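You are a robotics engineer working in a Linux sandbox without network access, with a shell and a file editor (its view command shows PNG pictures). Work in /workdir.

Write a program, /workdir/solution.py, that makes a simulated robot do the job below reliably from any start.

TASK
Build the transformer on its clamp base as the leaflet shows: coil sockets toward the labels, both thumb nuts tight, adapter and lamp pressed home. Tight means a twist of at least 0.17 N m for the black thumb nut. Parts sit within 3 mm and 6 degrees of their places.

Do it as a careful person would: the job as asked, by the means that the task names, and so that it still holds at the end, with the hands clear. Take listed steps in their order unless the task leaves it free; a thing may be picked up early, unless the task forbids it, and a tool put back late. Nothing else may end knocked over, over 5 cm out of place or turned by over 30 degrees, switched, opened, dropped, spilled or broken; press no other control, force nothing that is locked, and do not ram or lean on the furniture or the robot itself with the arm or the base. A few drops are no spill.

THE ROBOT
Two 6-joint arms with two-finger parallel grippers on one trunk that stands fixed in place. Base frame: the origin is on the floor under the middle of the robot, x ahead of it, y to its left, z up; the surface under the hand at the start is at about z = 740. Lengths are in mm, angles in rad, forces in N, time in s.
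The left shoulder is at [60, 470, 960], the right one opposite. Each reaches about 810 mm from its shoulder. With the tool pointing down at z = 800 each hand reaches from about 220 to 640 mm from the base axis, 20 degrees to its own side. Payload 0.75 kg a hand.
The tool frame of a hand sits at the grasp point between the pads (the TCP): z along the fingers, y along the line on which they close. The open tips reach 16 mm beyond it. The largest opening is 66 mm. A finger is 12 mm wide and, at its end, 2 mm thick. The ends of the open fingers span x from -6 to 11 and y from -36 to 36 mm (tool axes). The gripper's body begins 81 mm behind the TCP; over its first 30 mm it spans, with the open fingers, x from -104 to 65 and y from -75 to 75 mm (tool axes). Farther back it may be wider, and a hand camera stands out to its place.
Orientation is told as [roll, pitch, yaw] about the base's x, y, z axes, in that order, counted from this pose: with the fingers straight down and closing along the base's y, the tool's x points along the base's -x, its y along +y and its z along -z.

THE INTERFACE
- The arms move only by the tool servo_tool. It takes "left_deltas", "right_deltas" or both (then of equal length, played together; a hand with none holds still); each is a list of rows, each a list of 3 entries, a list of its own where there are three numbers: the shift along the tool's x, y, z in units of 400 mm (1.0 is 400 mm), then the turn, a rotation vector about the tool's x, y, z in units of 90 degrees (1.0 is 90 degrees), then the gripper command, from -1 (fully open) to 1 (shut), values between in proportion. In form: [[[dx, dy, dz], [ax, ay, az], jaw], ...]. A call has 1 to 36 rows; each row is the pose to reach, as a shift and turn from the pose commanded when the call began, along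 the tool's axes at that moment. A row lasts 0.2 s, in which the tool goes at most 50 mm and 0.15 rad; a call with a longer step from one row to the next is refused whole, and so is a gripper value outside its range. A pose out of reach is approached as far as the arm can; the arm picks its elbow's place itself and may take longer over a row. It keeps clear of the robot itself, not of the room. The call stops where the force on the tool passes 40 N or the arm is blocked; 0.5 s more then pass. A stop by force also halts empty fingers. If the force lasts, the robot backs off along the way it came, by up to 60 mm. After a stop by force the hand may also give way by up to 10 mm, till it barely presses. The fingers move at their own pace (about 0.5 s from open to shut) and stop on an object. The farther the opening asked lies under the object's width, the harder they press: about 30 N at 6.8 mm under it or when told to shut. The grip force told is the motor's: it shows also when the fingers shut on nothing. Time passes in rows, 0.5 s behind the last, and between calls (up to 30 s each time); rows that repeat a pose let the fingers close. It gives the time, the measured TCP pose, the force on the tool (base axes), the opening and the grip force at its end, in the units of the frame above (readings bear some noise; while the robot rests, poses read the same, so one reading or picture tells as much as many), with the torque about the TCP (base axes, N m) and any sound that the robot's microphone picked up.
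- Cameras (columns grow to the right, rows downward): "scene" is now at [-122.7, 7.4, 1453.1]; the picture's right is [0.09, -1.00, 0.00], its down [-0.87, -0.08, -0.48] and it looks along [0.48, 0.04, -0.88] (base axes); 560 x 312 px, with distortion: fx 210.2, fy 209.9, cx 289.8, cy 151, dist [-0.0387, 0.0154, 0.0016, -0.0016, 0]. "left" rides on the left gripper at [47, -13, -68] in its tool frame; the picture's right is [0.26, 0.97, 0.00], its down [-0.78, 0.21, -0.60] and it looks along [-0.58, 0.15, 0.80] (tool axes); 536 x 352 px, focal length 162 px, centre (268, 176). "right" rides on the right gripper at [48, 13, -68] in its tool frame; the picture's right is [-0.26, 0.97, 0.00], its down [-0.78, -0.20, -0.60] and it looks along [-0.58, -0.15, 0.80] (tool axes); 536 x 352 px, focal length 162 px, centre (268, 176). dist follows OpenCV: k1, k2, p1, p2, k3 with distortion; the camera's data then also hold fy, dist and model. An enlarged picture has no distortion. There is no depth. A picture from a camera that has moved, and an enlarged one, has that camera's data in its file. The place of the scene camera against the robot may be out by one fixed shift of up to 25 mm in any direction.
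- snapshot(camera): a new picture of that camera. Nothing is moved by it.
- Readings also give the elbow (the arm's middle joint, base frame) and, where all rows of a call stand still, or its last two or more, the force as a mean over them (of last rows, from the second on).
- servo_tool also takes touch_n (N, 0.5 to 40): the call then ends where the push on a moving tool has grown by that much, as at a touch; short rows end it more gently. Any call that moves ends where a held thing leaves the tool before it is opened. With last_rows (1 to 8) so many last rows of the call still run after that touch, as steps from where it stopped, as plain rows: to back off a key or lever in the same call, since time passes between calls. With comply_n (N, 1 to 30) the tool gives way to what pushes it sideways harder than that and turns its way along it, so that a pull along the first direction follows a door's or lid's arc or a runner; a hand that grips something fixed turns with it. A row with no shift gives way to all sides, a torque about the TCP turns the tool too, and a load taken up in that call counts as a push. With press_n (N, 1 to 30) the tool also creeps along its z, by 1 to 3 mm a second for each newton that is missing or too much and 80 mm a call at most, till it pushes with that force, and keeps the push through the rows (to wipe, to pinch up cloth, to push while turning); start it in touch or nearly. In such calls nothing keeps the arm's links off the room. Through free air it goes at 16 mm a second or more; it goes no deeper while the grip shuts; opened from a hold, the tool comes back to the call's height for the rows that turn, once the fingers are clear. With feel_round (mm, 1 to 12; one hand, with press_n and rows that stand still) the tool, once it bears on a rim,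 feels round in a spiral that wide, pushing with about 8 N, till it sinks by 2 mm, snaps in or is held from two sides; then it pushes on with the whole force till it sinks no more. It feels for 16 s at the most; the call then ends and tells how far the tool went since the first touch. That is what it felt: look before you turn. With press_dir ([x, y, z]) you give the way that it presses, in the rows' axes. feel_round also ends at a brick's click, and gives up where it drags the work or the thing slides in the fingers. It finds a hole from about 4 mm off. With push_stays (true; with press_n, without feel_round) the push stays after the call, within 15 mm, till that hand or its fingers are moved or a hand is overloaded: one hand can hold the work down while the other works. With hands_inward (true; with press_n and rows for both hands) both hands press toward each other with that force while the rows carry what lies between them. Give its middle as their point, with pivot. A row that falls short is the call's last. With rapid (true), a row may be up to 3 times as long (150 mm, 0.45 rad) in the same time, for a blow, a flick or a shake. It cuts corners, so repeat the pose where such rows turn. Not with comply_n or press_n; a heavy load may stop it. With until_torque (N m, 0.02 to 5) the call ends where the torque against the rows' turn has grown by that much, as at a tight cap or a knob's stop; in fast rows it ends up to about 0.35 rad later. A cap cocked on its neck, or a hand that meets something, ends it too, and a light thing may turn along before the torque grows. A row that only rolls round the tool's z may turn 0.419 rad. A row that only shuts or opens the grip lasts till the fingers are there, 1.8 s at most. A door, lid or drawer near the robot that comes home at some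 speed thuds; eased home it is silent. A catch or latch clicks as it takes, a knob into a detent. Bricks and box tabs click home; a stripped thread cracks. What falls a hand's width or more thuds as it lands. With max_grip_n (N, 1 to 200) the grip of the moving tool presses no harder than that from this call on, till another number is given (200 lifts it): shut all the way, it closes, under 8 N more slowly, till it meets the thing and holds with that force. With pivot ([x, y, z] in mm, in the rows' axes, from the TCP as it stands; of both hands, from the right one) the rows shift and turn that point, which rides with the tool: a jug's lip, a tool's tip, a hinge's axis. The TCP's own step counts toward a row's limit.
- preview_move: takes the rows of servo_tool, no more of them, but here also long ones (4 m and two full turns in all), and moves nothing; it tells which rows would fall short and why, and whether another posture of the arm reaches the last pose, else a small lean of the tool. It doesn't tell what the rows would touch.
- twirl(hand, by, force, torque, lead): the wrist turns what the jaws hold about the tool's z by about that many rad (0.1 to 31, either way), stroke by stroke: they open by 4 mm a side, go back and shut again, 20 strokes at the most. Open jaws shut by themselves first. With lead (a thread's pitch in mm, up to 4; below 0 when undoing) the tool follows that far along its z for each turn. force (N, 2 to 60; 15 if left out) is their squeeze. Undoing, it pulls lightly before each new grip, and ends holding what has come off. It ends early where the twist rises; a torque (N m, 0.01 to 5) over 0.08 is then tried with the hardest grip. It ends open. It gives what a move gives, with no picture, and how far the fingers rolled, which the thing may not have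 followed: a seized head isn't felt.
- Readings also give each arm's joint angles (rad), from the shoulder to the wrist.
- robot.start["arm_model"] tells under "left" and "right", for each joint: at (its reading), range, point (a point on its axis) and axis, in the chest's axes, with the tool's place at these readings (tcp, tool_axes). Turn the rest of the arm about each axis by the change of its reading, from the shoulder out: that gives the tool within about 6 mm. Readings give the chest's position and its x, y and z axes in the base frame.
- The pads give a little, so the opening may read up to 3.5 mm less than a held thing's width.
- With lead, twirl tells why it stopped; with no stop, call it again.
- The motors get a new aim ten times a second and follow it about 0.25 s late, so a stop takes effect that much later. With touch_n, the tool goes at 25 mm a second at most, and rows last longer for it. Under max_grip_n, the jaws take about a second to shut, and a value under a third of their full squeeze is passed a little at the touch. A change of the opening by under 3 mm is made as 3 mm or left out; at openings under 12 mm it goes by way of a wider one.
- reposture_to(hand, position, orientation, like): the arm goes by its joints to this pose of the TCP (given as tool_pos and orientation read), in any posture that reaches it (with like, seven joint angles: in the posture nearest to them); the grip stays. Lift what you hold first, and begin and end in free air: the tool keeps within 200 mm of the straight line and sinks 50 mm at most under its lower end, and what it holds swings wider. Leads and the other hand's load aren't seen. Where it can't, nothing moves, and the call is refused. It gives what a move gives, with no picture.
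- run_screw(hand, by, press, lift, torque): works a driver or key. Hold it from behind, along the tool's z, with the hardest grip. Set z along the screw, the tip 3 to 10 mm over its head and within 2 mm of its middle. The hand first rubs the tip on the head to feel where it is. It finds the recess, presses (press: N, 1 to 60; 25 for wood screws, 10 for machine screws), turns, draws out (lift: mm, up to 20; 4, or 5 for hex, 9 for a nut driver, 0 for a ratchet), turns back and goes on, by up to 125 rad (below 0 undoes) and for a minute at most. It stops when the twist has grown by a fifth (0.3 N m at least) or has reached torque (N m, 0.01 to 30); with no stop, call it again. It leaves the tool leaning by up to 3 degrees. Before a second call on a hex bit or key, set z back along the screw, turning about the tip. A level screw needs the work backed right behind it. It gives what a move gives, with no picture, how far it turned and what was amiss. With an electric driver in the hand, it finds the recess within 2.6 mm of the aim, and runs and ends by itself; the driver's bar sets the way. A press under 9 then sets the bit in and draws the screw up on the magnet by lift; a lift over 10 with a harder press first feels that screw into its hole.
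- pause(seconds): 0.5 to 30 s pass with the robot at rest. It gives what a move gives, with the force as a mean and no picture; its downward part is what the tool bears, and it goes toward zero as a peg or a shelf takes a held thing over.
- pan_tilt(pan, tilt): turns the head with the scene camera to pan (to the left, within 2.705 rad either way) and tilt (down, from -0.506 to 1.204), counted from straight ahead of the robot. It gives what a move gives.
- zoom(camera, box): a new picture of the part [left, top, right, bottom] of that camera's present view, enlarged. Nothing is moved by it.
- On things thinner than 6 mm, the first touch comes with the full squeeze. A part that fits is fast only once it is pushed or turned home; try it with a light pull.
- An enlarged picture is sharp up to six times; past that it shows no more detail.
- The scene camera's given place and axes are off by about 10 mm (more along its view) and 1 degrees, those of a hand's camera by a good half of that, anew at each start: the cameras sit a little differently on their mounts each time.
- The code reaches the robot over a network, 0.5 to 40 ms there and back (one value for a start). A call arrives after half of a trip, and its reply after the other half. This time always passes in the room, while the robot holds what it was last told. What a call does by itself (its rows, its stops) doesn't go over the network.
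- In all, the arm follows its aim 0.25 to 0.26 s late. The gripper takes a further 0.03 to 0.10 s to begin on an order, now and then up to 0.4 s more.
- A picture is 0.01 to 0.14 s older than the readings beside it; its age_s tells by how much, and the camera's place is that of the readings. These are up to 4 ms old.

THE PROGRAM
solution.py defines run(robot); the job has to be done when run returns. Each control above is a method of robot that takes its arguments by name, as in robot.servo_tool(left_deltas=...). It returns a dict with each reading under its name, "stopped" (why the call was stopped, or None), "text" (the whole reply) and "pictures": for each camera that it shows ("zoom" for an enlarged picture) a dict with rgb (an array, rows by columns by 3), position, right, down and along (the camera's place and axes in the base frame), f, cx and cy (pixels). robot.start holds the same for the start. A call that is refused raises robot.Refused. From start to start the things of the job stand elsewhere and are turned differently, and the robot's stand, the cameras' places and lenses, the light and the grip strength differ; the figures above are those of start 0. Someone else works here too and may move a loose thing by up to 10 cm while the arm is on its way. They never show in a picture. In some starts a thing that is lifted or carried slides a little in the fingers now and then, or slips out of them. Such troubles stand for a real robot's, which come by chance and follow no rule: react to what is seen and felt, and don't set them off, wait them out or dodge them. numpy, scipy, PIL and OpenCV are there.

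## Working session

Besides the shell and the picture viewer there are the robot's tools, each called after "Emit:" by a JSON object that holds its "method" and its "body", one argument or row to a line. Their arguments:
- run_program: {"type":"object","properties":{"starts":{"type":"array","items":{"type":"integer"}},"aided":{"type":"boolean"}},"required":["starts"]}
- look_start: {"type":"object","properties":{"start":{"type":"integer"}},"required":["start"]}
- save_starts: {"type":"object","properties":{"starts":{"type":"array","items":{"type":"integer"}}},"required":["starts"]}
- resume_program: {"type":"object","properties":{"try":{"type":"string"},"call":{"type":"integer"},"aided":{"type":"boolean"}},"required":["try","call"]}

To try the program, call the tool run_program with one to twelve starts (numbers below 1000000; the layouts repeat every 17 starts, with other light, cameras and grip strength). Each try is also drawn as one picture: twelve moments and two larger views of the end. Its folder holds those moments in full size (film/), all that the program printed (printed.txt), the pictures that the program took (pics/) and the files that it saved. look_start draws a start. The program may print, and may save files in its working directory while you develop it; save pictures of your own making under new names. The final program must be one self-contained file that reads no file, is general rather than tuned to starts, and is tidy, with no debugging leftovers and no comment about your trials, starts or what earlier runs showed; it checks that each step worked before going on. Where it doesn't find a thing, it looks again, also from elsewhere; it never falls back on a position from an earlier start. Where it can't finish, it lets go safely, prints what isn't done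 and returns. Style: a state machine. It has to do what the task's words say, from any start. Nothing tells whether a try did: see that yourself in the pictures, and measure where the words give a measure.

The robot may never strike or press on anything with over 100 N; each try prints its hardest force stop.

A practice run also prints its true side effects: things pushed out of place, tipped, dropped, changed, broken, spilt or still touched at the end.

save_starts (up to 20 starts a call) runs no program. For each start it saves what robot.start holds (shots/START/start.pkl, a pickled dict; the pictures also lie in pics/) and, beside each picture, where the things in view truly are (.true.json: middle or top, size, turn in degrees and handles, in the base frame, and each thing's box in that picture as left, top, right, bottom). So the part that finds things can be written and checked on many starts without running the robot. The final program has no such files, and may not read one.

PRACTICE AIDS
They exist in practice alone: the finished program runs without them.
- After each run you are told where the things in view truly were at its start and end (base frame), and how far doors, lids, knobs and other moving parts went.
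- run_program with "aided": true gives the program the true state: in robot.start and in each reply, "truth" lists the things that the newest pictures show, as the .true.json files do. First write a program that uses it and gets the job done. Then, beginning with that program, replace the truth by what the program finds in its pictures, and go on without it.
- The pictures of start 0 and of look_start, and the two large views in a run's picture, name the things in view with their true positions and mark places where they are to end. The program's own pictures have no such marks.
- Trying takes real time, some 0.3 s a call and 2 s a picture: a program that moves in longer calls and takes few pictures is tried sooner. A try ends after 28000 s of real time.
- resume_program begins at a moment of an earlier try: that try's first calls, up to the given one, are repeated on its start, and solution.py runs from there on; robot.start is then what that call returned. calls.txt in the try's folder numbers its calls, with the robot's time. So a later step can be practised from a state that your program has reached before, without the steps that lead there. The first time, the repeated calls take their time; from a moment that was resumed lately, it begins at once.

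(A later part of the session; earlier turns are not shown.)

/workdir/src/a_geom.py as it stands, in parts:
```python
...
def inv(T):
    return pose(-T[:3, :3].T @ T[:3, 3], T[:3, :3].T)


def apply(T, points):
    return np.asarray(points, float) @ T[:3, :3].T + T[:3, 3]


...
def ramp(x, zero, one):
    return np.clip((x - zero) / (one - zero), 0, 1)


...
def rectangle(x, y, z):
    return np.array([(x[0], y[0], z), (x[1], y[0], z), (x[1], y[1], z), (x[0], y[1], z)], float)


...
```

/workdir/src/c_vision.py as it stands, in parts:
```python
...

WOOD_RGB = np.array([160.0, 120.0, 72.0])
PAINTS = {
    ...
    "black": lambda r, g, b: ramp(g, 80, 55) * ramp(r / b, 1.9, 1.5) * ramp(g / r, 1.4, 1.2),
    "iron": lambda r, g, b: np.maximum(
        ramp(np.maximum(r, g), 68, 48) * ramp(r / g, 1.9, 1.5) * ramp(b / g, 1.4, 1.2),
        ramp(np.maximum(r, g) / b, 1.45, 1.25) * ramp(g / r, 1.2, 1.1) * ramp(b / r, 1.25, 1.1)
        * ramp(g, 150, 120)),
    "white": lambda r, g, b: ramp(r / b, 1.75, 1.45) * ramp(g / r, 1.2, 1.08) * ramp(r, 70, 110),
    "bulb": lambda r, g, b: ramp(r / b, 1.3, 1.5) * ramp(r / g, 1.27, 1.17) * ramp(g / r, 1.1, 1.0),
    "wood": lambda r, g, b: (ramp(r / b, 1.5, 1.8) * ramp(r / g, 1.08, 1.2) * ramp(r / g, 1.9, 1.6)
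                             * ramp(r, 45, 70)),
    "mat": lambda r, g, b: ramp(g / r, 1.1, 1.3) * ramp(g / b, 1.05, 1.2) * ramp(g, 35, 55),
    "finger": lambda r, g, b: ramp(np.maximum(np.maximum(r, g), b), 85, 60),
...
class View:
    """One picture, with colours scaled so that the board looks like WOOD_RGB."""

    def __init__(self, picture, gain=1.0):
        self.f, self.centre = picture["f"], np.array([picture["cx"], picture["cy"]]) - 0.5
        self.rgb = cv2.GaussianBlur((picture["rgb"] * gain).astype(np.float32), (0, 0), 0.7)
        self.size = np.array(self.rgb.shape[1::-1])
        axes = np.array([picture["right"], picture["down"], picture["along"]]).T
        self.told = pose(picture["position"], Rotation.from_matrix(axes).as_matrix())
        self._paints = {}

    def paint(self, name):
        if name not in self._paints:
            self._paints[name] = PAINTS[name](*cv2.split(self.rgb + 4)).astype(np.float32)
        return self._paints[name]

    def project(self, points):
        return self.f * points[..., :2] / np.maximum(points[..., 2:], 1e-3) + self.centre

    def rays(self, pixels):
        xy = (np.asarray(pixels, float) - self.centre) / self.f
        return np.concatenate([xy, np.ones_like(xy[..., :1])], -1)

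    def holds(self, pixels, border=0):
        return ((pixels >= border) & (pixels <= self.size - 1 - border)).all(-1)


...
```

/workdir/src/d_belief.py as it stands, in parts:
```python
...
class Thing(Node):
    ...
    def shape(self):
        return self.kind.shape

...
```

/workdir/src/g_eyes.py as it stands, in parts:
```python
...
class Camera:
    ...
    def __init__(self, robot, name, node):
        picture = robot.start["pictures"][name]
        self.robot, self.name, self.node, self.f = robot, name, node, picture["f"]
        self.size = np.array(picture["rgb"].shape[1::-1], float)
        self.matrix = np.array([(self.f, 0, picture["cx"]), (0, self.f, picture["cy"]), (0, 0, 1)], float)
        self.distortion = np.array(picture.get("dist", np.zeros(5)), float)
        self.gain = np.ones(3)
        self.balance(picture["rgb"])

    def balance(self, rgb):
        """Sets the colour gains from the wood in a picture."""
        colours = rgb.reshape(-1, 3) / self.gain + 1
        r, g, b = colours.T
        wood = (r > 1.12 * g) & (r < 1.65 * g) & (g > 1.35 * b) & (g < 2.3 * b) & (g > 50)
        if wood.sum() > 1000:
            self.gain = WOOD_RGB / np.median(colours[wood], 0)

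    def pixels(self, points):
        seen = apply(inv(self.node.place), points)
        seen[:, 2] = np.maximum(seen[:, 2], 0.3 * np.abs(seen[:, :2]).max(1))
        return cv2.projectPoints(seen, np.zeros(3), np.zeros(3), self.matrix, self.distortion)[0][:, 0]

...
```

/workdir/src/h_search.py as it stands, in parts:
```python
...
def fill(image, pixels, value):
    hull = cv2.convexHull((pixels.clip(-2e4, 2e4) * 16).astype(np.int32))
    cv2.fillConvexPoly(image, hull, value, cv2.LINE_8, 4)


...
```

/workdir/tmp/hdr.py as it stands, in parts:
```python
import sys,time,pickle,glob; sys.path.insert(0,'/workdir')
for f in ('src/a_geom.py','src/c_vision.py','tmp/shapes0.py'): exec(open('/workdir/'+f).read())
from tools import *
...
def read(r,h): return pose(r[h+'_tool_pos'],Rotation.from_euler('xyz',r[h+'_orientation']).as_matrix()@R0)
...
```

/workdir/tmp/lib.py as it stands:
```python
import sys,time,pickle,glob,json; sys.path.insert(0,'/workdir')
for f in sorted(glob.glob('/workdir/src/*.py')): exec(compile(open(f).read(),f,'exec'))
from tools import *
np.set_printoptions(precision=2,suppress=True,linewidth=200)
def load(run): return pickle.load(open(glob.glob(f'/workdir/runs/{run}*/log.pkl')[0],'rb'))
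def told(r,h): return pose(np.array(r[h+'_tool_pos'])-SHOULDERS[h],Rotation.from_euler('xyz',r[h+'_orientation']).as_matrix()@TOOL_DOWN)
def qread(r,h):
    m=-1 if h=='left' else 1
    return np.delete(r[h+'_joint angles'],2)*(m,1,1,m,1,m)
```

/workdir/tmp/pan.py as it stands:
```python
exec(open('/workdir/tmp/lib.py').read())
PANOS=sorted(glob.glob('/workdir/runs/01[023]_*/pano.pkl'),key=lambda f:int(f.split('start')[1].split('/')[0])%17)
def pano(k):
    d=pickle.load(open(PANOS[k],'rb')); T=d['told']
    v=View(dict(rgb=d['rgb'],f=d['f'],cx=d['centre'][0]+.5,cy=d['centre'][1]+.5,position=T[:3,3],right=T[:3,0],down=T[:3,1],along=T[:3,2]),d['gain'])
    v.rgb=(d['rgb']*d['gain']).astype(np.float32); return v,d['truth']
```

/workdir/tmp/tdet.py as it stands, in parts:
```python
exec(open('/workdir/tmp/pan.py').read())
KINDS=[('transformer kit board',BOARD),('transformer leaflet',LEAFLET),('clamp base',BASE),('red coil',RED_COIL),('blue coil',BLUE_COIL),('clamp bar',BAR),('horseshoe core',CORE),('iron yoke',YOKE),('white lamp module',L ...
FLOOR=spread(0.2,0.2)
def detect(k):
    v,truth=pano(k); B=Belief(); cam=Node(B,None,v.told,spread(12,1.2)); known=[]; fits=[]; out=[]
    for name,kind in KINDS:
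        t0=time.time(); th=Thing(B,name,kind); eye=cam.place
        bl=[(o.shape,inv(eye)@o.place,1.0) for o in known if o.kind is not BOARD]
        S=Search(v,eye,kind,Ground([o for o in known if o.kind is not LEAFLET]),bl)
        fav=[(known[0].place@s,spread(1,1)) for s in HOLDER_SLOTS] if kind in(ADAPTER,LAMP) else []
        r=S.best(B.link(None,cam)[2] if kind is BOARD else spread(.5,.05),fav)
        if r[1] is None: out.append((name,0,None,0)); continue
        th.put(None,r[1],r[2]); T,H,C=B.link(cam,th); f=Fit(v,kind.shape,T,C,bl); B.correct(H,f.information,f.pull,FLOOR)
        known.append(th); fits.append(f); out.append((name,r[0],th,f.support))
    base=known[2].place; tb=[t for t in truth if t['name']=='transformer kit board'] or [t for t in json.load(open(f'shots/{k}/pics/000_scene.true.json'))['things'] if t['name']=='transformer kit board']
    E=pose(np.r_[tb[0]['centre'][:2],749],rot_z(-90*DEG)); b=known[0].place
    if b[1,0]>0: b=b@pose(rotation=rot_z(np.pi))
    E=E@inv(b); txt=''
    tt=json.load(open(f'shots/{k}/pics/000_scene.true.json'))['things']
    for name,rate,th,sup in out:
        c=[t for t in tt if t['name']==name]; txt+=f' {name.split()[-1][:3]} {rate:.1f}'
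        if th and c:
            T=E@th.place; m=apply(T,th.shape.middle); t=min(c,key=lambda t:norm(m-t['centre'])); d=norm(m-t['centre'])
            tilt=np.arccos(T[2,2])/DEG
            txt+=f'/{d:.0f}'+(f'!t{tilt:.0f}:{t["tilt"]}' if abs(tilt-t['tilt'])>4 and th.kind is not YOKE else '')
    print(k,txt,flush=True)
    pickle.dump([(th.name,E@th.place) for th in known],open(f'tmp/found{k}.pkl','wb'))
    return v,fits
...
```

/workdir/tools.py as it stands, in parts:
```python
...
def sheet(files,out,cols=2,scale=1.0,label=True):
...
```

View /workdir/tmp/a.png

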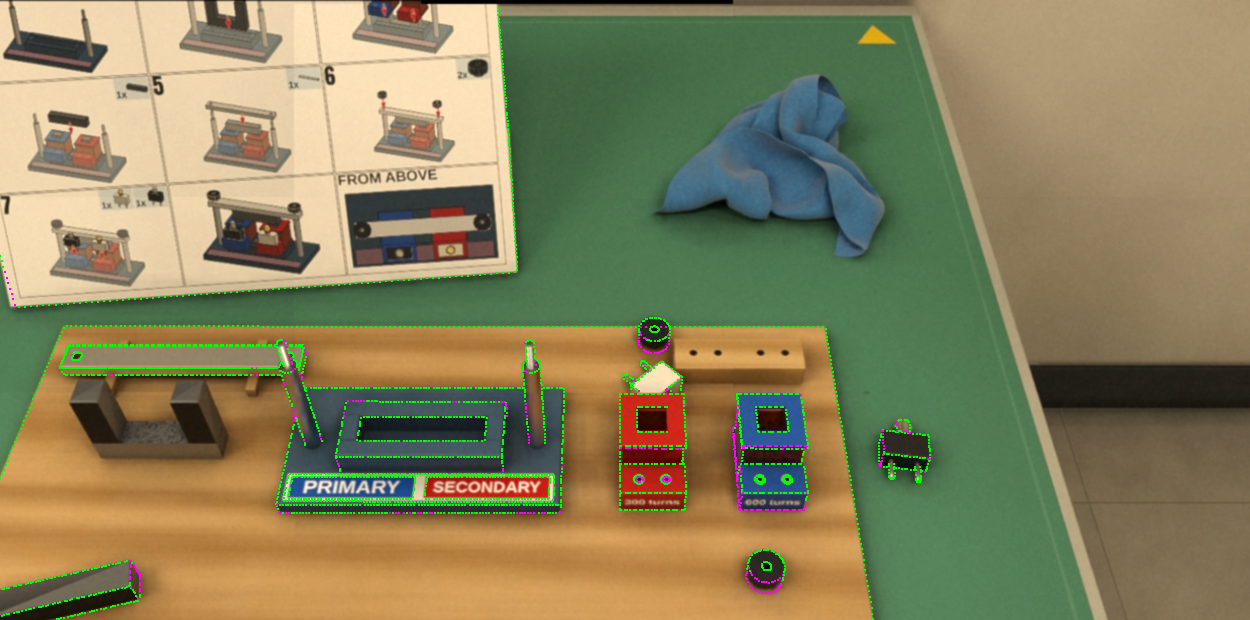

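```bash
cd /workdir && cat > tmp/t1.py <<'E'
exec(open('/workdir/tmp/pan.py').read())
ims=[]
for k in range(17):
    v,truth=pano(k); tt=json.load(open(f'shots/{k}/pics/000_scene.true.json'))['things']
    px=lambda X:v.project(apply(inv(v.told),X))
    b=[t for t in tt if t['name']=='transformer kit board'][0]['centre']
    m=np.zeros(v.rgb.shape[:2],np.uint8); fill(m,px(rectangle((b[0]-110,b[0]+110),(b[1]-280,b[1]+280),749)),1)
    w=np.median(v.rgb[(m>0)&(v.paint('wood')>.5)],0); mat=np.median(v.rgb[v.paint('mat')>.5],0); print(k,w.round(),(mat*WOOD_RGB/w).round(),end=' | ')
    v.rgb*=(WOOD_RGB/w).astype(np.float32); v._paints={}
    c=px([t for t in tt if t['name']=='horseshoe core'][0]['centre']).astype(int)
    cut=lambda im:cv2.getRectSubPix(im,(200,150),tuple(map(float,c)))
    ims+= [np.vstack([cut(np.clip(v.rgb*1.3,0,255).astype(np.uint8))[...,::-1],cut((np.dstack([v.paint('iron'),v.paint('mat'),v.paint('wood')])*255).astype(np.uint8))])]
sheet(ims[:16],'tmp/a.png',8,1.0)
E
rm -f tmp/a.png; python tmp/t1.py
```

```text
0 [159. 114.  61.] [ 73. 116.  89.] | 1 [160. 116.  65.] [ 70. 109.  83.] | 2 [141. 104.  60.] [ 70. 110.  83.] | 3 [181. 133.  70.] [ 69. 107.  82.] | 4 [154. 113.  64.] [ 72. 115.  89.] | 5 [179. 127.  67.] [ 72. 114.  88.] | 6 [189. 140.  77.] [ 71. 112.  86.] | 7 [167. 122.  65.] [ 72. 113.  87.] | 8 [159. 116.  66.] [ 71. 113.  87.] | 9 [183. 135.  73.] [ 70. 111.  84.] | 10 [165. 122.  65.] [ 74. 117.  90.] | 11 [157. 114.  61.] [ 69. 110.  84.] | 12 [143. 103.  54.] [ 74. 119.  92.] | 13 [159. 116.  63.] [ 70. 112.  85.] | 14 [161. 120.  71.] [ 68. 107.  80.] | 15 [171. 125.  67.] [ 72. 113.  86.] | 16 [138.  98.  54.] [ 70. 111.  84.] | 
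```

View /workdir/tmp/a.png

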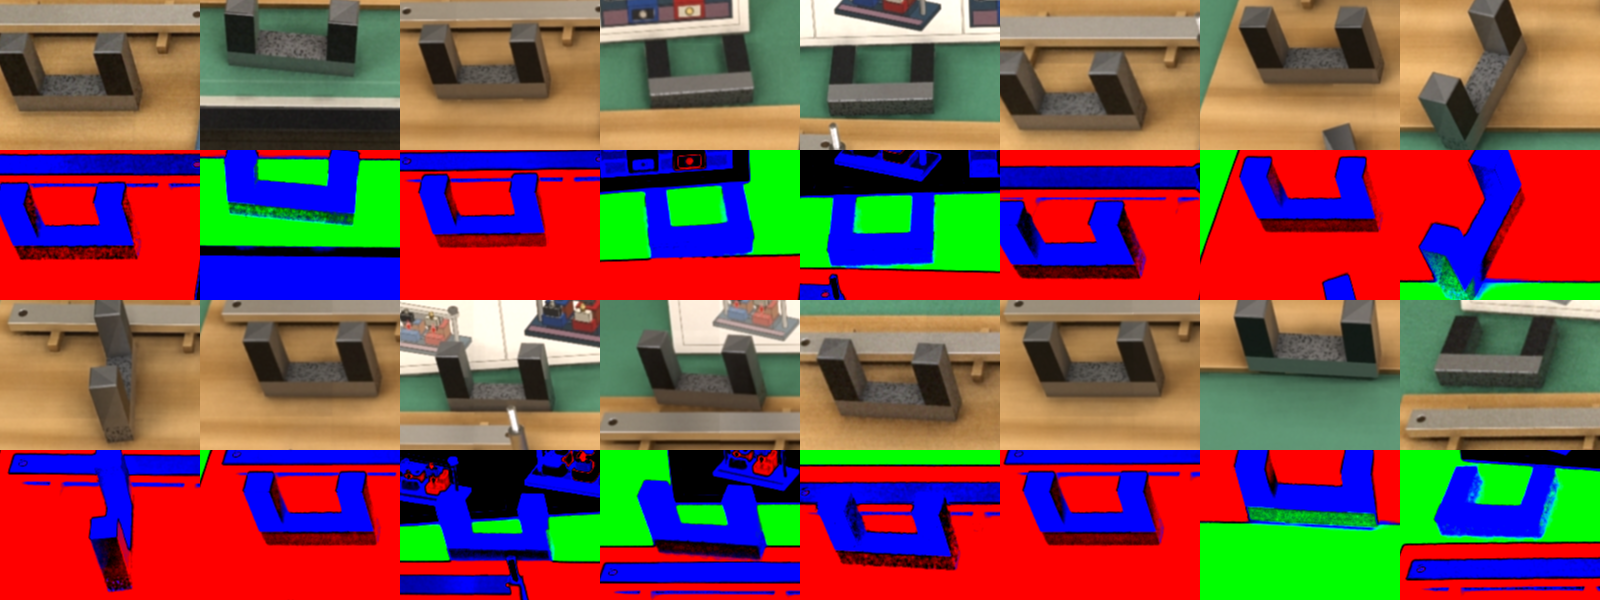

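```bash
cd /workdir && python - <<'E'
s=open('src/c_vision.py').read()
s=s.replace("WOOD_RGB = np.array([160.0, 120.0, 72.0])","MAT_RGB = np.array([71.0, 112.0, 86.0])").replace("the board looks like WOOD_RGB","the mat looks like MAT_RGB")
a=s.index('    "iron":'); b=s.index('    "white":')
s=s[:a]+'''    "iron": lambda r, g, b: np.maximum(
        ramp(np.maximum(r, g), 68, 48) * ramp(r / g, 1.9, 1.5) * ramp(b / g, 1.4, 1.2),
        ramp(r / b, 1.9, 1.5) * ramp(g / r, 1.42, 1.15) * ramp(b / r, 1.25, 1.1) * ramp(g, 150, 120)),
'''+s[b:]
s=s.replace("(ramp(r / b, 1.5, 1.8) * ramp(r / g, 1.08, 1.2)","(ramp(r / b, 1.55, 1.9) * ramp(r / g, 1.08, 1.2)")
s=s.replace('ramp(g / r, 1.1, 1.3) * ramp(g / b, 1.05, 1.2)','ramp(g / r, 1.2, 1.42) * ramp(g / b, 1.05, 1.2)')
open('src/c_vision.py','w').write(s)
s=open('src/g_eyes.py').read()
a=s.index('        self.gain = np.ones(3)'); b=s.index('    def pixels')
s=s[:a]+'''        self.gain = np.ones(3)
        self.balance(picture["rgb"])

    def balance(self, rgb):
        """Sets the colour gains from the green mat in a picture."""
        colours = cv2.blur(rgb, (3, 3)).reshape(-1, 3)
        r, g, b = colours.T.astype(float)
        mat = (g > 1.15 * r) & (g > 1.15 * b) & (g > 45)
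        if mat.sum() > 1000:
            self.gain = MAT_RGB / np.median(colours[mat], 0)

'''+s[b:]
open('src/g_eyes.py','w').write(s)
s=open('tmp/pan.py').read()
s=s.replace("T=d['told']","T=d['told']; c=Camera.__new__(Camera); c.balance(d['rgb']); d['gain']=c.gain")
open('tmp/pan.py','w').write(s)
E
python - <<'E'
exec(open('/workdir/tmp/pan.py').read())
for cam in ('scene','left','right'):
    W=[]
    for s in range(17):
        st=pickle.load(open(f'shots/{s}/start.pkl','rb')); c=Camera(type('R',(),dict(start=st)),cam,None); v=View(st['pictures'][cam],c.gain)
        b=[t for t in json.load(open(f'shots/{s}/pics/000_scene.true.json'))['things'] if t['name']=='transformer kit board'][0]['centre']
        m=np.zeros(v.rgb.shape[:2],np.uint8); fill(m,v.project(apply(inv(v.told),rectangle((b[0]-110,b[0]+110),(b[1]-280,b[1]+280),749))),1)
        W.append(np.median(v.rgb[(m>0)&(v.paint('wood')>.5)],0))
    W=np.array(W); print(cam,W.mean(0),W.min(0),W.max(0),(W[:,0]/W[:,2]).min(),(W[:,0]/W[:,2]).max())
E
(python tmp/tdet.py 0 1 2 3 4 5 6 7 8 > tmp/o1.txt &  python tmp/tdet.py 9 10 11 12 13 14 15 16 > tmp/o2.txt; wait); cat tmp/o1.txt tmp/o2.txt
```

```text
scene [147.81 115.37  70.23] [140.75 106.36  64.63] [158.92 122.68  75.36] 2.0071888 2.206022
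left [133.54 108.35  65.33] [121.46  97.85  57.18] [152.06 123.38  76.74] 1.9813908 2.1571708
right [143.07 116.09  70.97] [133.48 109.64  64.54] [153.92 122.58  77.89] 1.9760436 2.068002
0  boa 1.3/0 lea 1.1/9 bas 1.5/1 coi 1.6/2 coi 1.4/3 bar 1.0/12 cor 1.3/1 yok 1.4/44 mod 1.3/1 ada 1.1/2 nut 1.0/6!t98:0 nut 0.9/12!t65:0
1  boa 1.3/0 lea 1.0 bas 1.4/1 coi 1.7/2 coi 1.3/1 bar 1.0/1 cor 1.5/1 yok 1.6/2 mod 1.2/2 ada 1.3/2 nut 0.9/0 nut 0.9/1
2  boa 1.3/0 lea 1.0 bas 1.4/1 coi 1.5/1 coi 1.4/1 bar 1.0/12 cor 1.3/1 yok 1.6/1 mod 1.2/4 ada 0.8/34!t89:0 nut 1.1/5!t62:0 nut 0.9/1
3  boa 1.3/0 lea 1.1/7 bas 1.5/2 coi 1.5/2 coi 1.3/3 bar 1.1/11 cor 1.5/2 yok 1.6/0 mod 1.4/2 ada 1.2/1 nut 1.0/5!t90:0 nut 1.0/12!t64:0
4  boa 1.4/0 lea 1.1 bas 1.5/1 coi 1.6/2 coi 1.3/2 bar 1.1/13!t4:0 cor 1.5/2 yok 1.6/1 mod 1.4/1 ada 1.2/1 nut 0.9/12!t64:0 nut 0.8/5!t90:0
5  boa 1.3/0 lea 1.3/6 bas 1.5/1 coi 1.6/1 coi 1.3/1 bar 1.1/1 cor 1.4/1 yok 1.6/1 mod 0.8/11 ada 1.3/1 nut 1.0/1 nut 0.8/1
6  boa 1.3/0 lea 1.1 bas 1.4/2 coi 1.6/1 coi 1.3/1 bar 1.0/1 cor 1.3/1 yok 1.5/1 mod 1.3/1 ada 1.3/1 nut 0.9/6!t90:0 nut 0.9/6!t90:0
7  boa 1.4/0 lea 1.2 bas 1.5/1 coi 1.5/1 coi 1.4/0 bar 1.0/352!t90:0 cor 1.4/1 yok 1.5/0 mod 1.4/1 ada 1.1/1 nut 0.9/12!t61:0 nut 0.8/231
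8  boa 1.3/0 lea 1.1/9 bas 1.4/1 coi 1.5/1 coi 1.3/2 bar 0.9/1 cor 1.0/2 yok 1.6/0 mod 1.4/1 ada 1.1/3 nut 1.0/1 nut 1.0/4!t23:0
18.930030584335327
9  boa 1.4/0 lea 1.1 bas 1.5/2 coi 1.3/10!t1:8 coi 1.3/2 bar 1.1/0 cor 1.3/1 yok 1.6/1 mod 1.4/0 ada 1.2/3 nut 0.9/1 nut 0.8/1
10  boa 1.3/0 lea 1.0/9 bas 1.4/1 coi 1.6/2 coi 1.4/2 bar 1.0/0 cor 1.1/2 yok 1.5/1 mod 1.3/1 ada 1.2/1 nut 1.1/6!t99:0 nut 0.9/1
11  boa 1.3/0 lea 1.1 bas 1.4/1 coi 1.5/0 coi 1.2/1 bar 1.0/1 cor 1.5/2 yok 1.6/1 mod 1.3/1!t85:90 ada 1.2/3 nut 1.2/1!t23:0 nut 0.9/1
12  boa 1.2/0 lea 1.2 bas 1.4/1 coi 1.6/1 coi 1.3/3 bar 0.9/13!t5:0 cor 1.3/1 yok 1.6/1 mod 1.3/3 ada 1.2/3 nut 0.9/3!t90:0 nut 0.8/13!t73:0
13  boa 1.4/0 lea 1.0 bas 1.5/2 coi 1.6/2 coi 1.4/1 bar 1.1/14!t4:0 cor 1.4/1 yok 1.7/1 mod 1.4/1 ada 1.2/2 nut 1.0/13!t62:0 nut 0.8/5!t91:0
14  boa 1.3/0 lea 1.1/7 bas 1.5/2 coi 1.5/4 coi 1.4/2 bar 1.0/1 cor 1.3/2 yok 1.5/2 mod 1.3/1 ada 1.3/1 nut 1.2/1 nut 0.9/1
15  boa 1.3/0 lea 1.1 bas 1.5/1 coi 1.5/4 coi 1.3/1 bar 1.0/14 cor 1.5/1 yok 1.6/1 mod 1.4/2 ada 1.2/2 nut 1.1/4!t90:0 nut 1.1/5!t65:0
16  boa 1.3/0 lea 1.1 bas 1.4/1 coi 1.4/5 coi 1.4/1 bar 0.8/12 cor 1.3/1 yok 1.4/25 mod 1.4/4 ada 1.4/2 nut 0.9/3!t90:0 nut 0.8/17!t52:0
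18.283550262451172/workdir/tmp/tdet.py:24: RuntimeWarning: invalid value encountered in arccos
  tilt=np.arccos(T[2,2])/DEG
/workdir/tmp/tdet.py:24: RuntimeWarning: invalid value encountered in arccos
  tilt=np.arccos(T[2,2])/DEG
```

```bash
cd /workdir && ls && wc -l src/*.py
```

```text
__pycache__
build.sh
dev
exp
pics
runs
shots
solution.py
src
start0
tmp
tools.py
  200 src/a_geom.py
  175 src/b_parts.py
  196 src/c_vision.py
   96 src/d_belief.py
  285 src/e_arm.py
  286 src/f_plan.py
   61 src/g_eyes.py
  149 src/h_search.py
 1448 total
```

```bash
cd /workdir && cat src/a_geom.py src/b_parts.py
```

```text
import functools
import itertools

import cv2
import numpy as np
from scipy.optimize import linprog
from scipy.spatial import ConvexHull
from scipy.spatial.transform import Rotation

DEG = np.pi / 180
UP = np.array([0.0, 0.0, 1.0])


# ---------------------------------------------------------------------------
# Poses: 4 x 4 matrices in mm. A small change of a pose is a 6-vector
# (shift, rotation vector) along the pose's own axes.
# ---------------------------------------------------------------------------

def pose(position=(0, 0, 0), rotation=None):
    T = np.eye(4)
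    T[:3, 3] = position
    if rotation is not None:
        T[:3, :3] = rotation
    return T


def turn(vector):
    return cv2.Rodrigues(np.asarray(vector, float))[0]


def turn_of(R):
    return Rotation.from_matrix(R[:3, :3]).as_rotvec()


def rot_x(a):
    return turn((a, 0, 0))


def rot_y(a):
    return turn((0, a, 0))


def rot_z(a):
    return turn((0, 0, a))


def inv(T):
    return pose(-T[:3, :3].T @ T[:3, 3], T[:3, :3].T)


def apply(T, points):
    return np.asarray(points, float) @ T[:3, :3].T + T[:3, 3]


def nudge(T, change):
    return T @ pose(change[:3], turn(change[3:]))


def change_between(A, B):
    D = inv(A) @ B
    return np.r_[D[:3, 3], turn_of(D)]


def shifted(T, shift):
    return pose(T[:3, 3] + shift, T[:3, :3])


def adjoint(T):
    """Carries a small change from the frame T into the frame in which T is given."""
    R, p = T[:3, :3], T[:3, 3]
    A = np.zeros((6, 6))
    A[:3, :3] = A[3:, 3:] = R
    A[:3, 3:] = np.cross(p, R.T).T
    return A


def spread(shift, angle, axes=np.eye(3)):
    """Covariance of a pose from deviations (mm, degrees) along the rows of axes."""
    A = np.kron(np.eye(2), axes[:3, :3])
    return A.T @ np.diag(np.r_[np.ones(3) * shift, np.ones(3) * angle * DEG] ** 2) @ A


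def unit(v):
    return v / np.maximum(np.linalg.norm(v, axis=-1, keepdims=True), 1e-9)


def norm(v):
    return float(np.linalg.norm(v))


def ramp(x, zero, one):
    return np.clip((x - zero) / (one - zero), 0, 1)


# ---------------------------------------------------------------------------
# Shapes: unions of convex solids, with sample points along their edges
# ---------------------------------------------------------------------------

class Solid:
    def __init__(self, corners, paint=None, rounding=0.0, smooth=False):
        self.corners = np.array(corners, float)
        self.paint, self.rounding, self.smooth = paint, rounding, smooth
        planes = ConvexHull(self.corners).equations
        _, first = np.unique(np.round(planes, 4) + 0.0, axis=0, return_index=True)
        self.planes = planes[first]
        self.middle = (self.corners.min(0) + self.corners.max(0)) / 2
        self.radius = np.linalg.norm(self.corners - self.middle, axis=1).max()

    def gap(self, points):
        """Distance of points outside the solid's faces, negative inside."""
        return (points @ self.planes[:, :3].T + self.planes[:, 3]).max(-1)

    def edges(self):
        on = np.abs(self.corners @ self.planes[:, :3].T + self.planes[:, 3]) < 1e-4
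        for i, j in zip(*np.nonzero(np.triu(on.T.astype(int) @ on, 1) >= 2)):
            ends = self.corners[on[:, i] & on[:, j]]
            yield ends[0], ends[-1], self.planes[i, :3], self.planes[j, :3]

    def hides(self, eye, points, margin):
        """Which points lie behind the solid, grown by margin, as seen from eye."""
        at_eye = self.planes[:, :3] @ eye + self.planes[:, 3] - margin
        rate = (points - eye) @ self.planes[:, :3].T
        t = -at_eye / np.where(np.abs(rate) < 1e-9, 1e-9, rate)
        enter = np.where(rate < 0, t, 0).max(1)
        leave = np.where(rate >= 0, t, 1).min(1)
        return np.maximum(enter, 0) < np.minimum(leave, 1)


def box(x, y, z, paint=None, rounding=0.0):
    return Solid(list(itertools.product(x, y, z)), paint, rounding)


def circle(x, y, z, radius, n=24):
    a = np.arange(n) * 2 * np.pi / n
    return np.c_[x + radius * np.cos(a), y + radius * np.sin(a), np.full(n, float(z))]


def lathe(x, y, profile, paint, n=20):
    return Solid(np.vstack([circle(x, y, z, r, n) for z, r in profile]), paint, smooth=True)


def frame(outer, inner, z, paint):
    """Four boxes around a rectangular hole; outer and inner are half sizes."""
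    (X, Y), (x, y) = outer, inner
    return [box((-X, X), (y, Y), z, paint), box((-X, X), (-Y, -y), z, paint),
            box((x, X), (-y, y), z, paint), box((-X, -x), (-y, y), z, paint)]


def rectangle(x, y, z):
    return np.array([(x[0], y[0], z), (x[1], y[0], z), (x[1], y[1], z), (x[0], y[1], z)], float)


def along(a, b, step):
    n = max(1, int(norm(b - a) / step + 0.37))
    return a + np.outer((np.arange(n) + 0.5) / n, b - a)


class Shape:
    """Solids and marks. A mark is (outline, normal, paint inside, paint outside)."""

    def __init__(self, solids, marks=(), step=1.5):
        self.solids, self.marks = solids, marks
        self.corners = np.vstack([s.corners for s in solids])
        self.middle = (self.corners.min(0) + self.corners.max(0)) / 2
        self.radius = np.linalg.norm(self.corners - self.middle, axis=1).max()
        rows = [row for solid in solids if solid.paint for row in self._solid_edges(solid, step)]
        for outline, normal, inside, outside in marks:
            normal = np.array(normal, float)
            for a, b in zip(outline, np.roll(outline, -1, 0)):
                out = np.cross(unit(b - a), normal)
                out *= np.sign(out @ (a - outline.mean(0)))
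                rows += [(p, unit(b - a), normal, normal, out, 0, False, inside, outside)
                         for p in along(a, b, step)]
        if rows:
            (self.point, self.tangent, self.face1, self.face2, self.out, self.rounding,
             self.smooth, self.inside, self.outside) = map(np.array, zip(*rows))

    def _solid_edges(self, solid, step):
        others = [s for s in self.solids if s is not solid]
        for a, b, n1, n2 in solid.edges():
            points, out = along(a, b, step), unit(n1 + n2)
            free = np.ones(len(points), bool)
            for side in (unit(n1 - n2), unit(n2 - n1), out):
                for other in others:
                    free &= other.gap(points + 0.2 * side + 0.05 * out) > 0
            smooth = solid.smooth and n1 @ n2 > 0.6
            for p in points[free]:
                yield p, unit(b - a), n1, n2, out, solid.rounding, smooth, solid.paint, ""

    def gap(self, points):
        return np.min([s.gap(points) for s in self.solids], axis=0)

    def hides(self, eye, points, margin):
        rays, hidden = unit(points - eye), np.zeros(len(points), bool)
        for solid in self.solids:
            to = solid.middle - eye
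            near = (to @ to - (rays @ to) ** 2 < (solid.radius + abs(margin) + 1) ** 2) & ~hidden
            if near.any():
                hidden[near] = solid.hides(eye, points[near], margin)
        return hidden


# ---------------------------------------------------------------------------
# The kit. On the board and the base, x runs from the blue label to the red
# one and the labels lie toward -y.
# ---------------------------------------------------------------------------

TABLE_TOP, BOARD_TOP = 740.0, 749.0
POST_X, LEG_X, PIN_X, SOCKET_Y = 82.0, 35.0, 9.5, -36.5
POCKET_FLOOR, STUD_TOP = 12.0, 128.0
SIDES = (-1, 1)
LEVEL = np.eye(3)
HALF_TURN = [LEVEL, rot_z(np.pi)]
BRICK_TURNS = HALF_TURN + [rot_x(np.pi), rot_y(np.pi)]
X_AXIS, Y_AXIS, Z_AXIS = np.eye(3)


class Kind:
    """A sort of thing.

    colours: paints by which it is found.  rests: turns in which it can lie on a table.
    twins: turns that leave it the same.  grips: (point, closing axis, width, cost)."""

    def __init__(self, shape, colours, rests=(LEVEL,), twins=(LEVEL,), grips=(), weight=0.0, balance=(0, 0, 0)):
        self.shape, self.colours, self.rests, self.twins, self.grips = shape, colours, rests, twins, grips
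        self.weight, self.balance = weight, np.array(balance, float)
        _, first = np.unique((shape.point / 4).round(), axis=0, return_index=True)
        boxes = [s.corners for s in shape.solids if not s.smooth]
        self.skin = np.vstack([shape.point[first]] + boxes)


def make_board():
    solids = [box((-310, 310), (-135, 135), (-9, 0), "wood", 0.5), box((185, 285), (74, 106), (0, 20))]
    solids += [box((x - 3.5, x + 3.5), (63, 111), (0, 10)) for x in (-250, -140)]
    return Kind(Shape(solids, step=4), ["wood"])


def make_leaflet():
    tent = Solid([(x, y, z) for x in (-210, 210) for y, z in ((-96, 0), (96, 0), (0, 265))], "white")
    return Kind(Shape([tent], step=5), ["white"])


def make_base():
    solids = [box((-100, 100), (-52, 52), (0, 12), "navy", 1.0)]
    solids += frame((58.7, 24.4), (45.7, 10.7), (12, 30.7), "navy")
    for side in SIDES:
        solids += [lathe(side * POST_X, 0, [(12, 6), (103.3, 6)], "steel"),
                   lathe(side * POST_X, 0, [(103.3, 2.9), (STUD_TOP - 1, 2.9), (STUD_TOP, 1.9)], "steel")]
    marks = [(rectangle((-95.4, 95.4), (-49.3, -26.7), 12), UP, "white", "navy"),
             (rectangle((-92.2, -4.1), (-46.9, -29.2), 12), UP, "blue", "white"),
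             (rectangle((4.1, 92.2), (-46.9, -29.2), 12), UP, "red", "white")]
    return Kind(Shape(solids, marks, step=2), ["navy", "red", "white"])


def make_core():
    solids = [box((-45, 45), (-10, 10), (-35, -15), "iron")]
    solids += [box((x - 10, x + 10), (-10, 10), (-15, 35), "iron") for x in (-LEG_X, LEG_X)]
    grips = [((side * LEG_X, 0, z), X_AXIS, 20, 0) for side in SIDES for z in (0, 10, 22)]
    grips += [((x, 0, -25), Z_AXIS, 20, 0.3) for x in (-8, 0, 8)] + [((0, 0, -22), Y_AXIS, 20, 0.5)]
    grips += [((side * LEG_X, 0, 0), Y_AXIS, 20, 0.5) for side in SIDES]
    return Kind(Shape(solids), ["iron"], [LEVEL, rot_x(90 * DEG), rot_y(90 * DEG), rot_x(np.pi)],
                HALF_TURN, grips, weight=5.8, balance=(0, 0, -6.6))


def make_yoke():
    twins = [rot_x(k * 90 * DEG) @ twin for k in range(4) for twin in HALF_TURN]
    grips = [((x, 0, 0), axis, 20, 0) for x in (-24, -12, 0, 12, 24) for axis in (Y_AXIS, Z_AXIS)]
    return Kind(Shape([box((-45, 45), (-10, 10), (-10, 10), "iron", 0.5)]), ["iron"],
                [LEVEL, rot_y(90 * DEG)], twins, grips, weight=2.8)


def make_bar():
    marks = [(circle(side * POST_X, 0, 5 * face, 3.75, 16), face * UP, "steel", "white")
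             for side in SIDES for face in SIDES]
    marks += [(rectangle((-92, 92), (-11, 11), 5 * face), face * UP, "white", "steel") for face in SIDES]
    grips = [((x, 0, 0), axis, width, abs(x) / 60)
             for x in (-36, -18, 0, 18, 36) for axis, width in ((Y_AXIS, 22), (Z_AXIS, 10))]
    return Kind(Shape([box((-92, 92), (-11, 11), (-5, 5), "steel", 0.5)], marks), ["white"],
                [LEVEL, rot_x(90 * DEG)], BRICK_TURNS, grips, weight=1.1)


def make_coil(colour):
    bore = (10.75, 10.75)
    solids = frame((23, 23), bore, (18.8, 22), colour) + frame((23, 23), bore, (-22, -18.8), colour)
    solids += frame((21.4, 21.4), bore, (-18.8, 18.8), "copper")
    solids += [box((-23, 23), (-48, -23.2), (-22, 0.5), colour, 0.7)]
    marks = [(circle(side * PIN_X, SOCKET_Y, 0.5, radius, 16), UP, inside, outside) for side in SIDES
             for radius, inside, outside in ((2.35, "black", "white"), (3.7, "white", colour))]
    grips = [((0, y, z), X_AXIS, 46, cost) for y, z, cost in ((-4, 16, 0), (-4, 5, 0), (-35, -9, 0.3))]
    grips += [((0, 0, 16), Y_AXIS, 46, 0), ((0, 0, 12), Y_AXIS, 46, 0)]
    grips += [((x, y, 0), Z_AXIS, 44, 0.3) for x, y in ((-16, 0), (16, 0), (0, 16))]
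    rests = [LEVEL, rot_x(np.pi), rot_y(90 * DEG), rot_y(-90 * DEG), rot_x(-90 * DEG), rot_x(90 * DEG)]
    return Kind(Shape(solids, marks), [colour, "copper"], rests, [LEVEL], grips, weight=1.2, balance=(0, -4, -1))


def make_module(colour, head):
    solids = [box((-17, 17), (-8.5, 8.5), (-11, 11), colour, 1.2)] + head
    solids += [lathe(side * PIN_X, 0, [(-26, 0.8), (-24.5, 1.9), (-11, 1.9)], "steel", 12) for side in SIDES]
    grips = [((0, 0, z), X_AXIS, 34, abs(z) / 20) for z in (0, 3)] + [((0, 0, 3), Y_AXIS, 17, 0.3)]
    return Kind(Shape(solids, step=1), [colour], [rot_x(90 * DEG), rot_y(90 * DEG)], HALF_TURN, grips, weight=0.2)


def make_adapter():
    return make_module("black", [lathe(0, 0, [(11, 6), (14, 6)], "steel"),
                                 lathe(0, 0, [(14, 4.8), (25.3, 4.8)], "steel")])


def make_lamp():
    bulb = [(23 + 6.1 * np.sin(a), 6.1 * np.cos(a)) for a in np.linspace(-1.2, 1.2, 6)]
    return make_module("white", [lathe(0, 0, [(11, 5), (17, 5)], "steel"), lathe(0, 0, bulb, "bulb", 12)])


def make_nut():
    marks = [(circle(0, 0, 7.5 * face, 3.35, 16), face * UP, "steel", "black") for face in SIDES]
    twins = [rot_z(k * 30 * DEG) @ flip for k in range(12) for flip in (LEVEL, rot_x(np.pi))]
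    grips = [((0, 0, 0), rot_z(k * 30 * DEG)[:, 0], 24.4, 0) for k in range(6)]
    grips += [(rot_z(k * 30 * DEG) @ (0, 4, 0), Z_AXIS, 15, 0.3) for k in range(12)]
    return Kind(Shape([lathe(0, 0, [(-7.5, 12.3), (7.5, 12.3)], "black", 24)], marks, step=1), ["black"],
                [LEVEL, rot_x(90 * DEG)], twins, grips, weight=0.1)


BOARD, LEAFLET, BASE = make_board(), make_leaflet(), make_base()
CORE, YOKE, BAR, NUT = make_core(), make_yoke(), make_bar(), make_nut()
BLUE_COIL, RED_COIL, ADAPTER, LAMP = make_coil("blue"), make_coil("red"), make_adapter(), make_lamp()
HOLDER_SLOTS = [pose((x, 90, 31)) for x in (209, 261)]


# ---------------------------------------------------------------------------
# The hand, in tool axes
# ---------------------------------------------------------------------------

FULL_OPENING = 66.0
FINGERTIP = np.array([3.2, 0.0, 16.4])
# Cross-sections of a finger: z, half width inside, half width outside, inner y, outer y.
FINGER_SECTIONS = np.array([(16.4, 4.95, 4.95, 0.33, 1.65), (-48, 27.9, 18.4, 6.4, 29.4), (-78, 26, 24, 6.4, 30)])


def finger_section(z, side, opening):
    inner, outer, near, far = (np.interp(-z, -FINGER_SECTIONS[:, 0], column) for column in FINGER_SECTIONS.T[1:])
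    return np.array([(FINGERTIP[0] + x, side * (opening / 2 + y), z)
                     for x, y in ((-inner, near), (inner, near), (outer, far), (-outer, far))])


@functools.lru_cache(32)
def fingers(opening):
    """The fingers as the hand's camera sees them."""
    solids = []
    for side in SIDES:
        tip, slim, wide, root = (finger_section(z, side, opening) for z in (16.4, -20, -48, -78))
        knuckle = [(3 + 26 * np.cos(a), side * (opening / 2 + y), -54 + 26 * np.sin(a))
                   for a in np.arange(12) * 30 * DEG for y in (7, 30)]
        solids += [Solid(np.vstack([tip, slim]), "finger"), Solid(np.vstack([slim, wide])),
                   Solid(np.vstack([root, knuckle]))]
    return Shape(solids, step=0.8)


def box_skin(x, y, z, step=15):
    grid = np.array(list(itertools.product(*(np.linspace(a, b, int(np.ceil((b - a) / step)) + 1) for a, b in (x, y, z)))))
    return grid[np.isclose(grid[:, :, None], np.array([x, y, z])).any(2).sum(1) >= 2]


@functools.lru_cache(64)
def hand_skin(side, opening):
    """Points on the hand, and the room in mm that each must keep."""
    parts = []
    for z in (16.4, 13, 9, 4, -2, -8, -15, -22, -30, -39, -48, -58, -68):
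        for finger in SIDES:
            ring = finger_section(z, finger, opening)
            if z < 0:
                ring = np.vstack([ring, (ring + np.roll(ring, 1, 0))[1:] / 2])
            parts.append((ring, 1 if z > 0 else 3))
    camera_y = (-26, -6) if side == "left" else (6, 26)
    parts += [(box_skin((-17, 31), (-76, 76), (-101, -77)), 6), (box_skin((-41, 11), (-22, 22), (-136, -102), 18), 6),
              (box_skin((-116, -41), (-21, 21), (-141, -99)), 6), (box_skin((42, 64), camera_y, (-96, -72), 12), 6)]
    return np.vstack([p for p, _ in parts]), np.concatenate([np.full(len(p), room) for p, room in parts])
```

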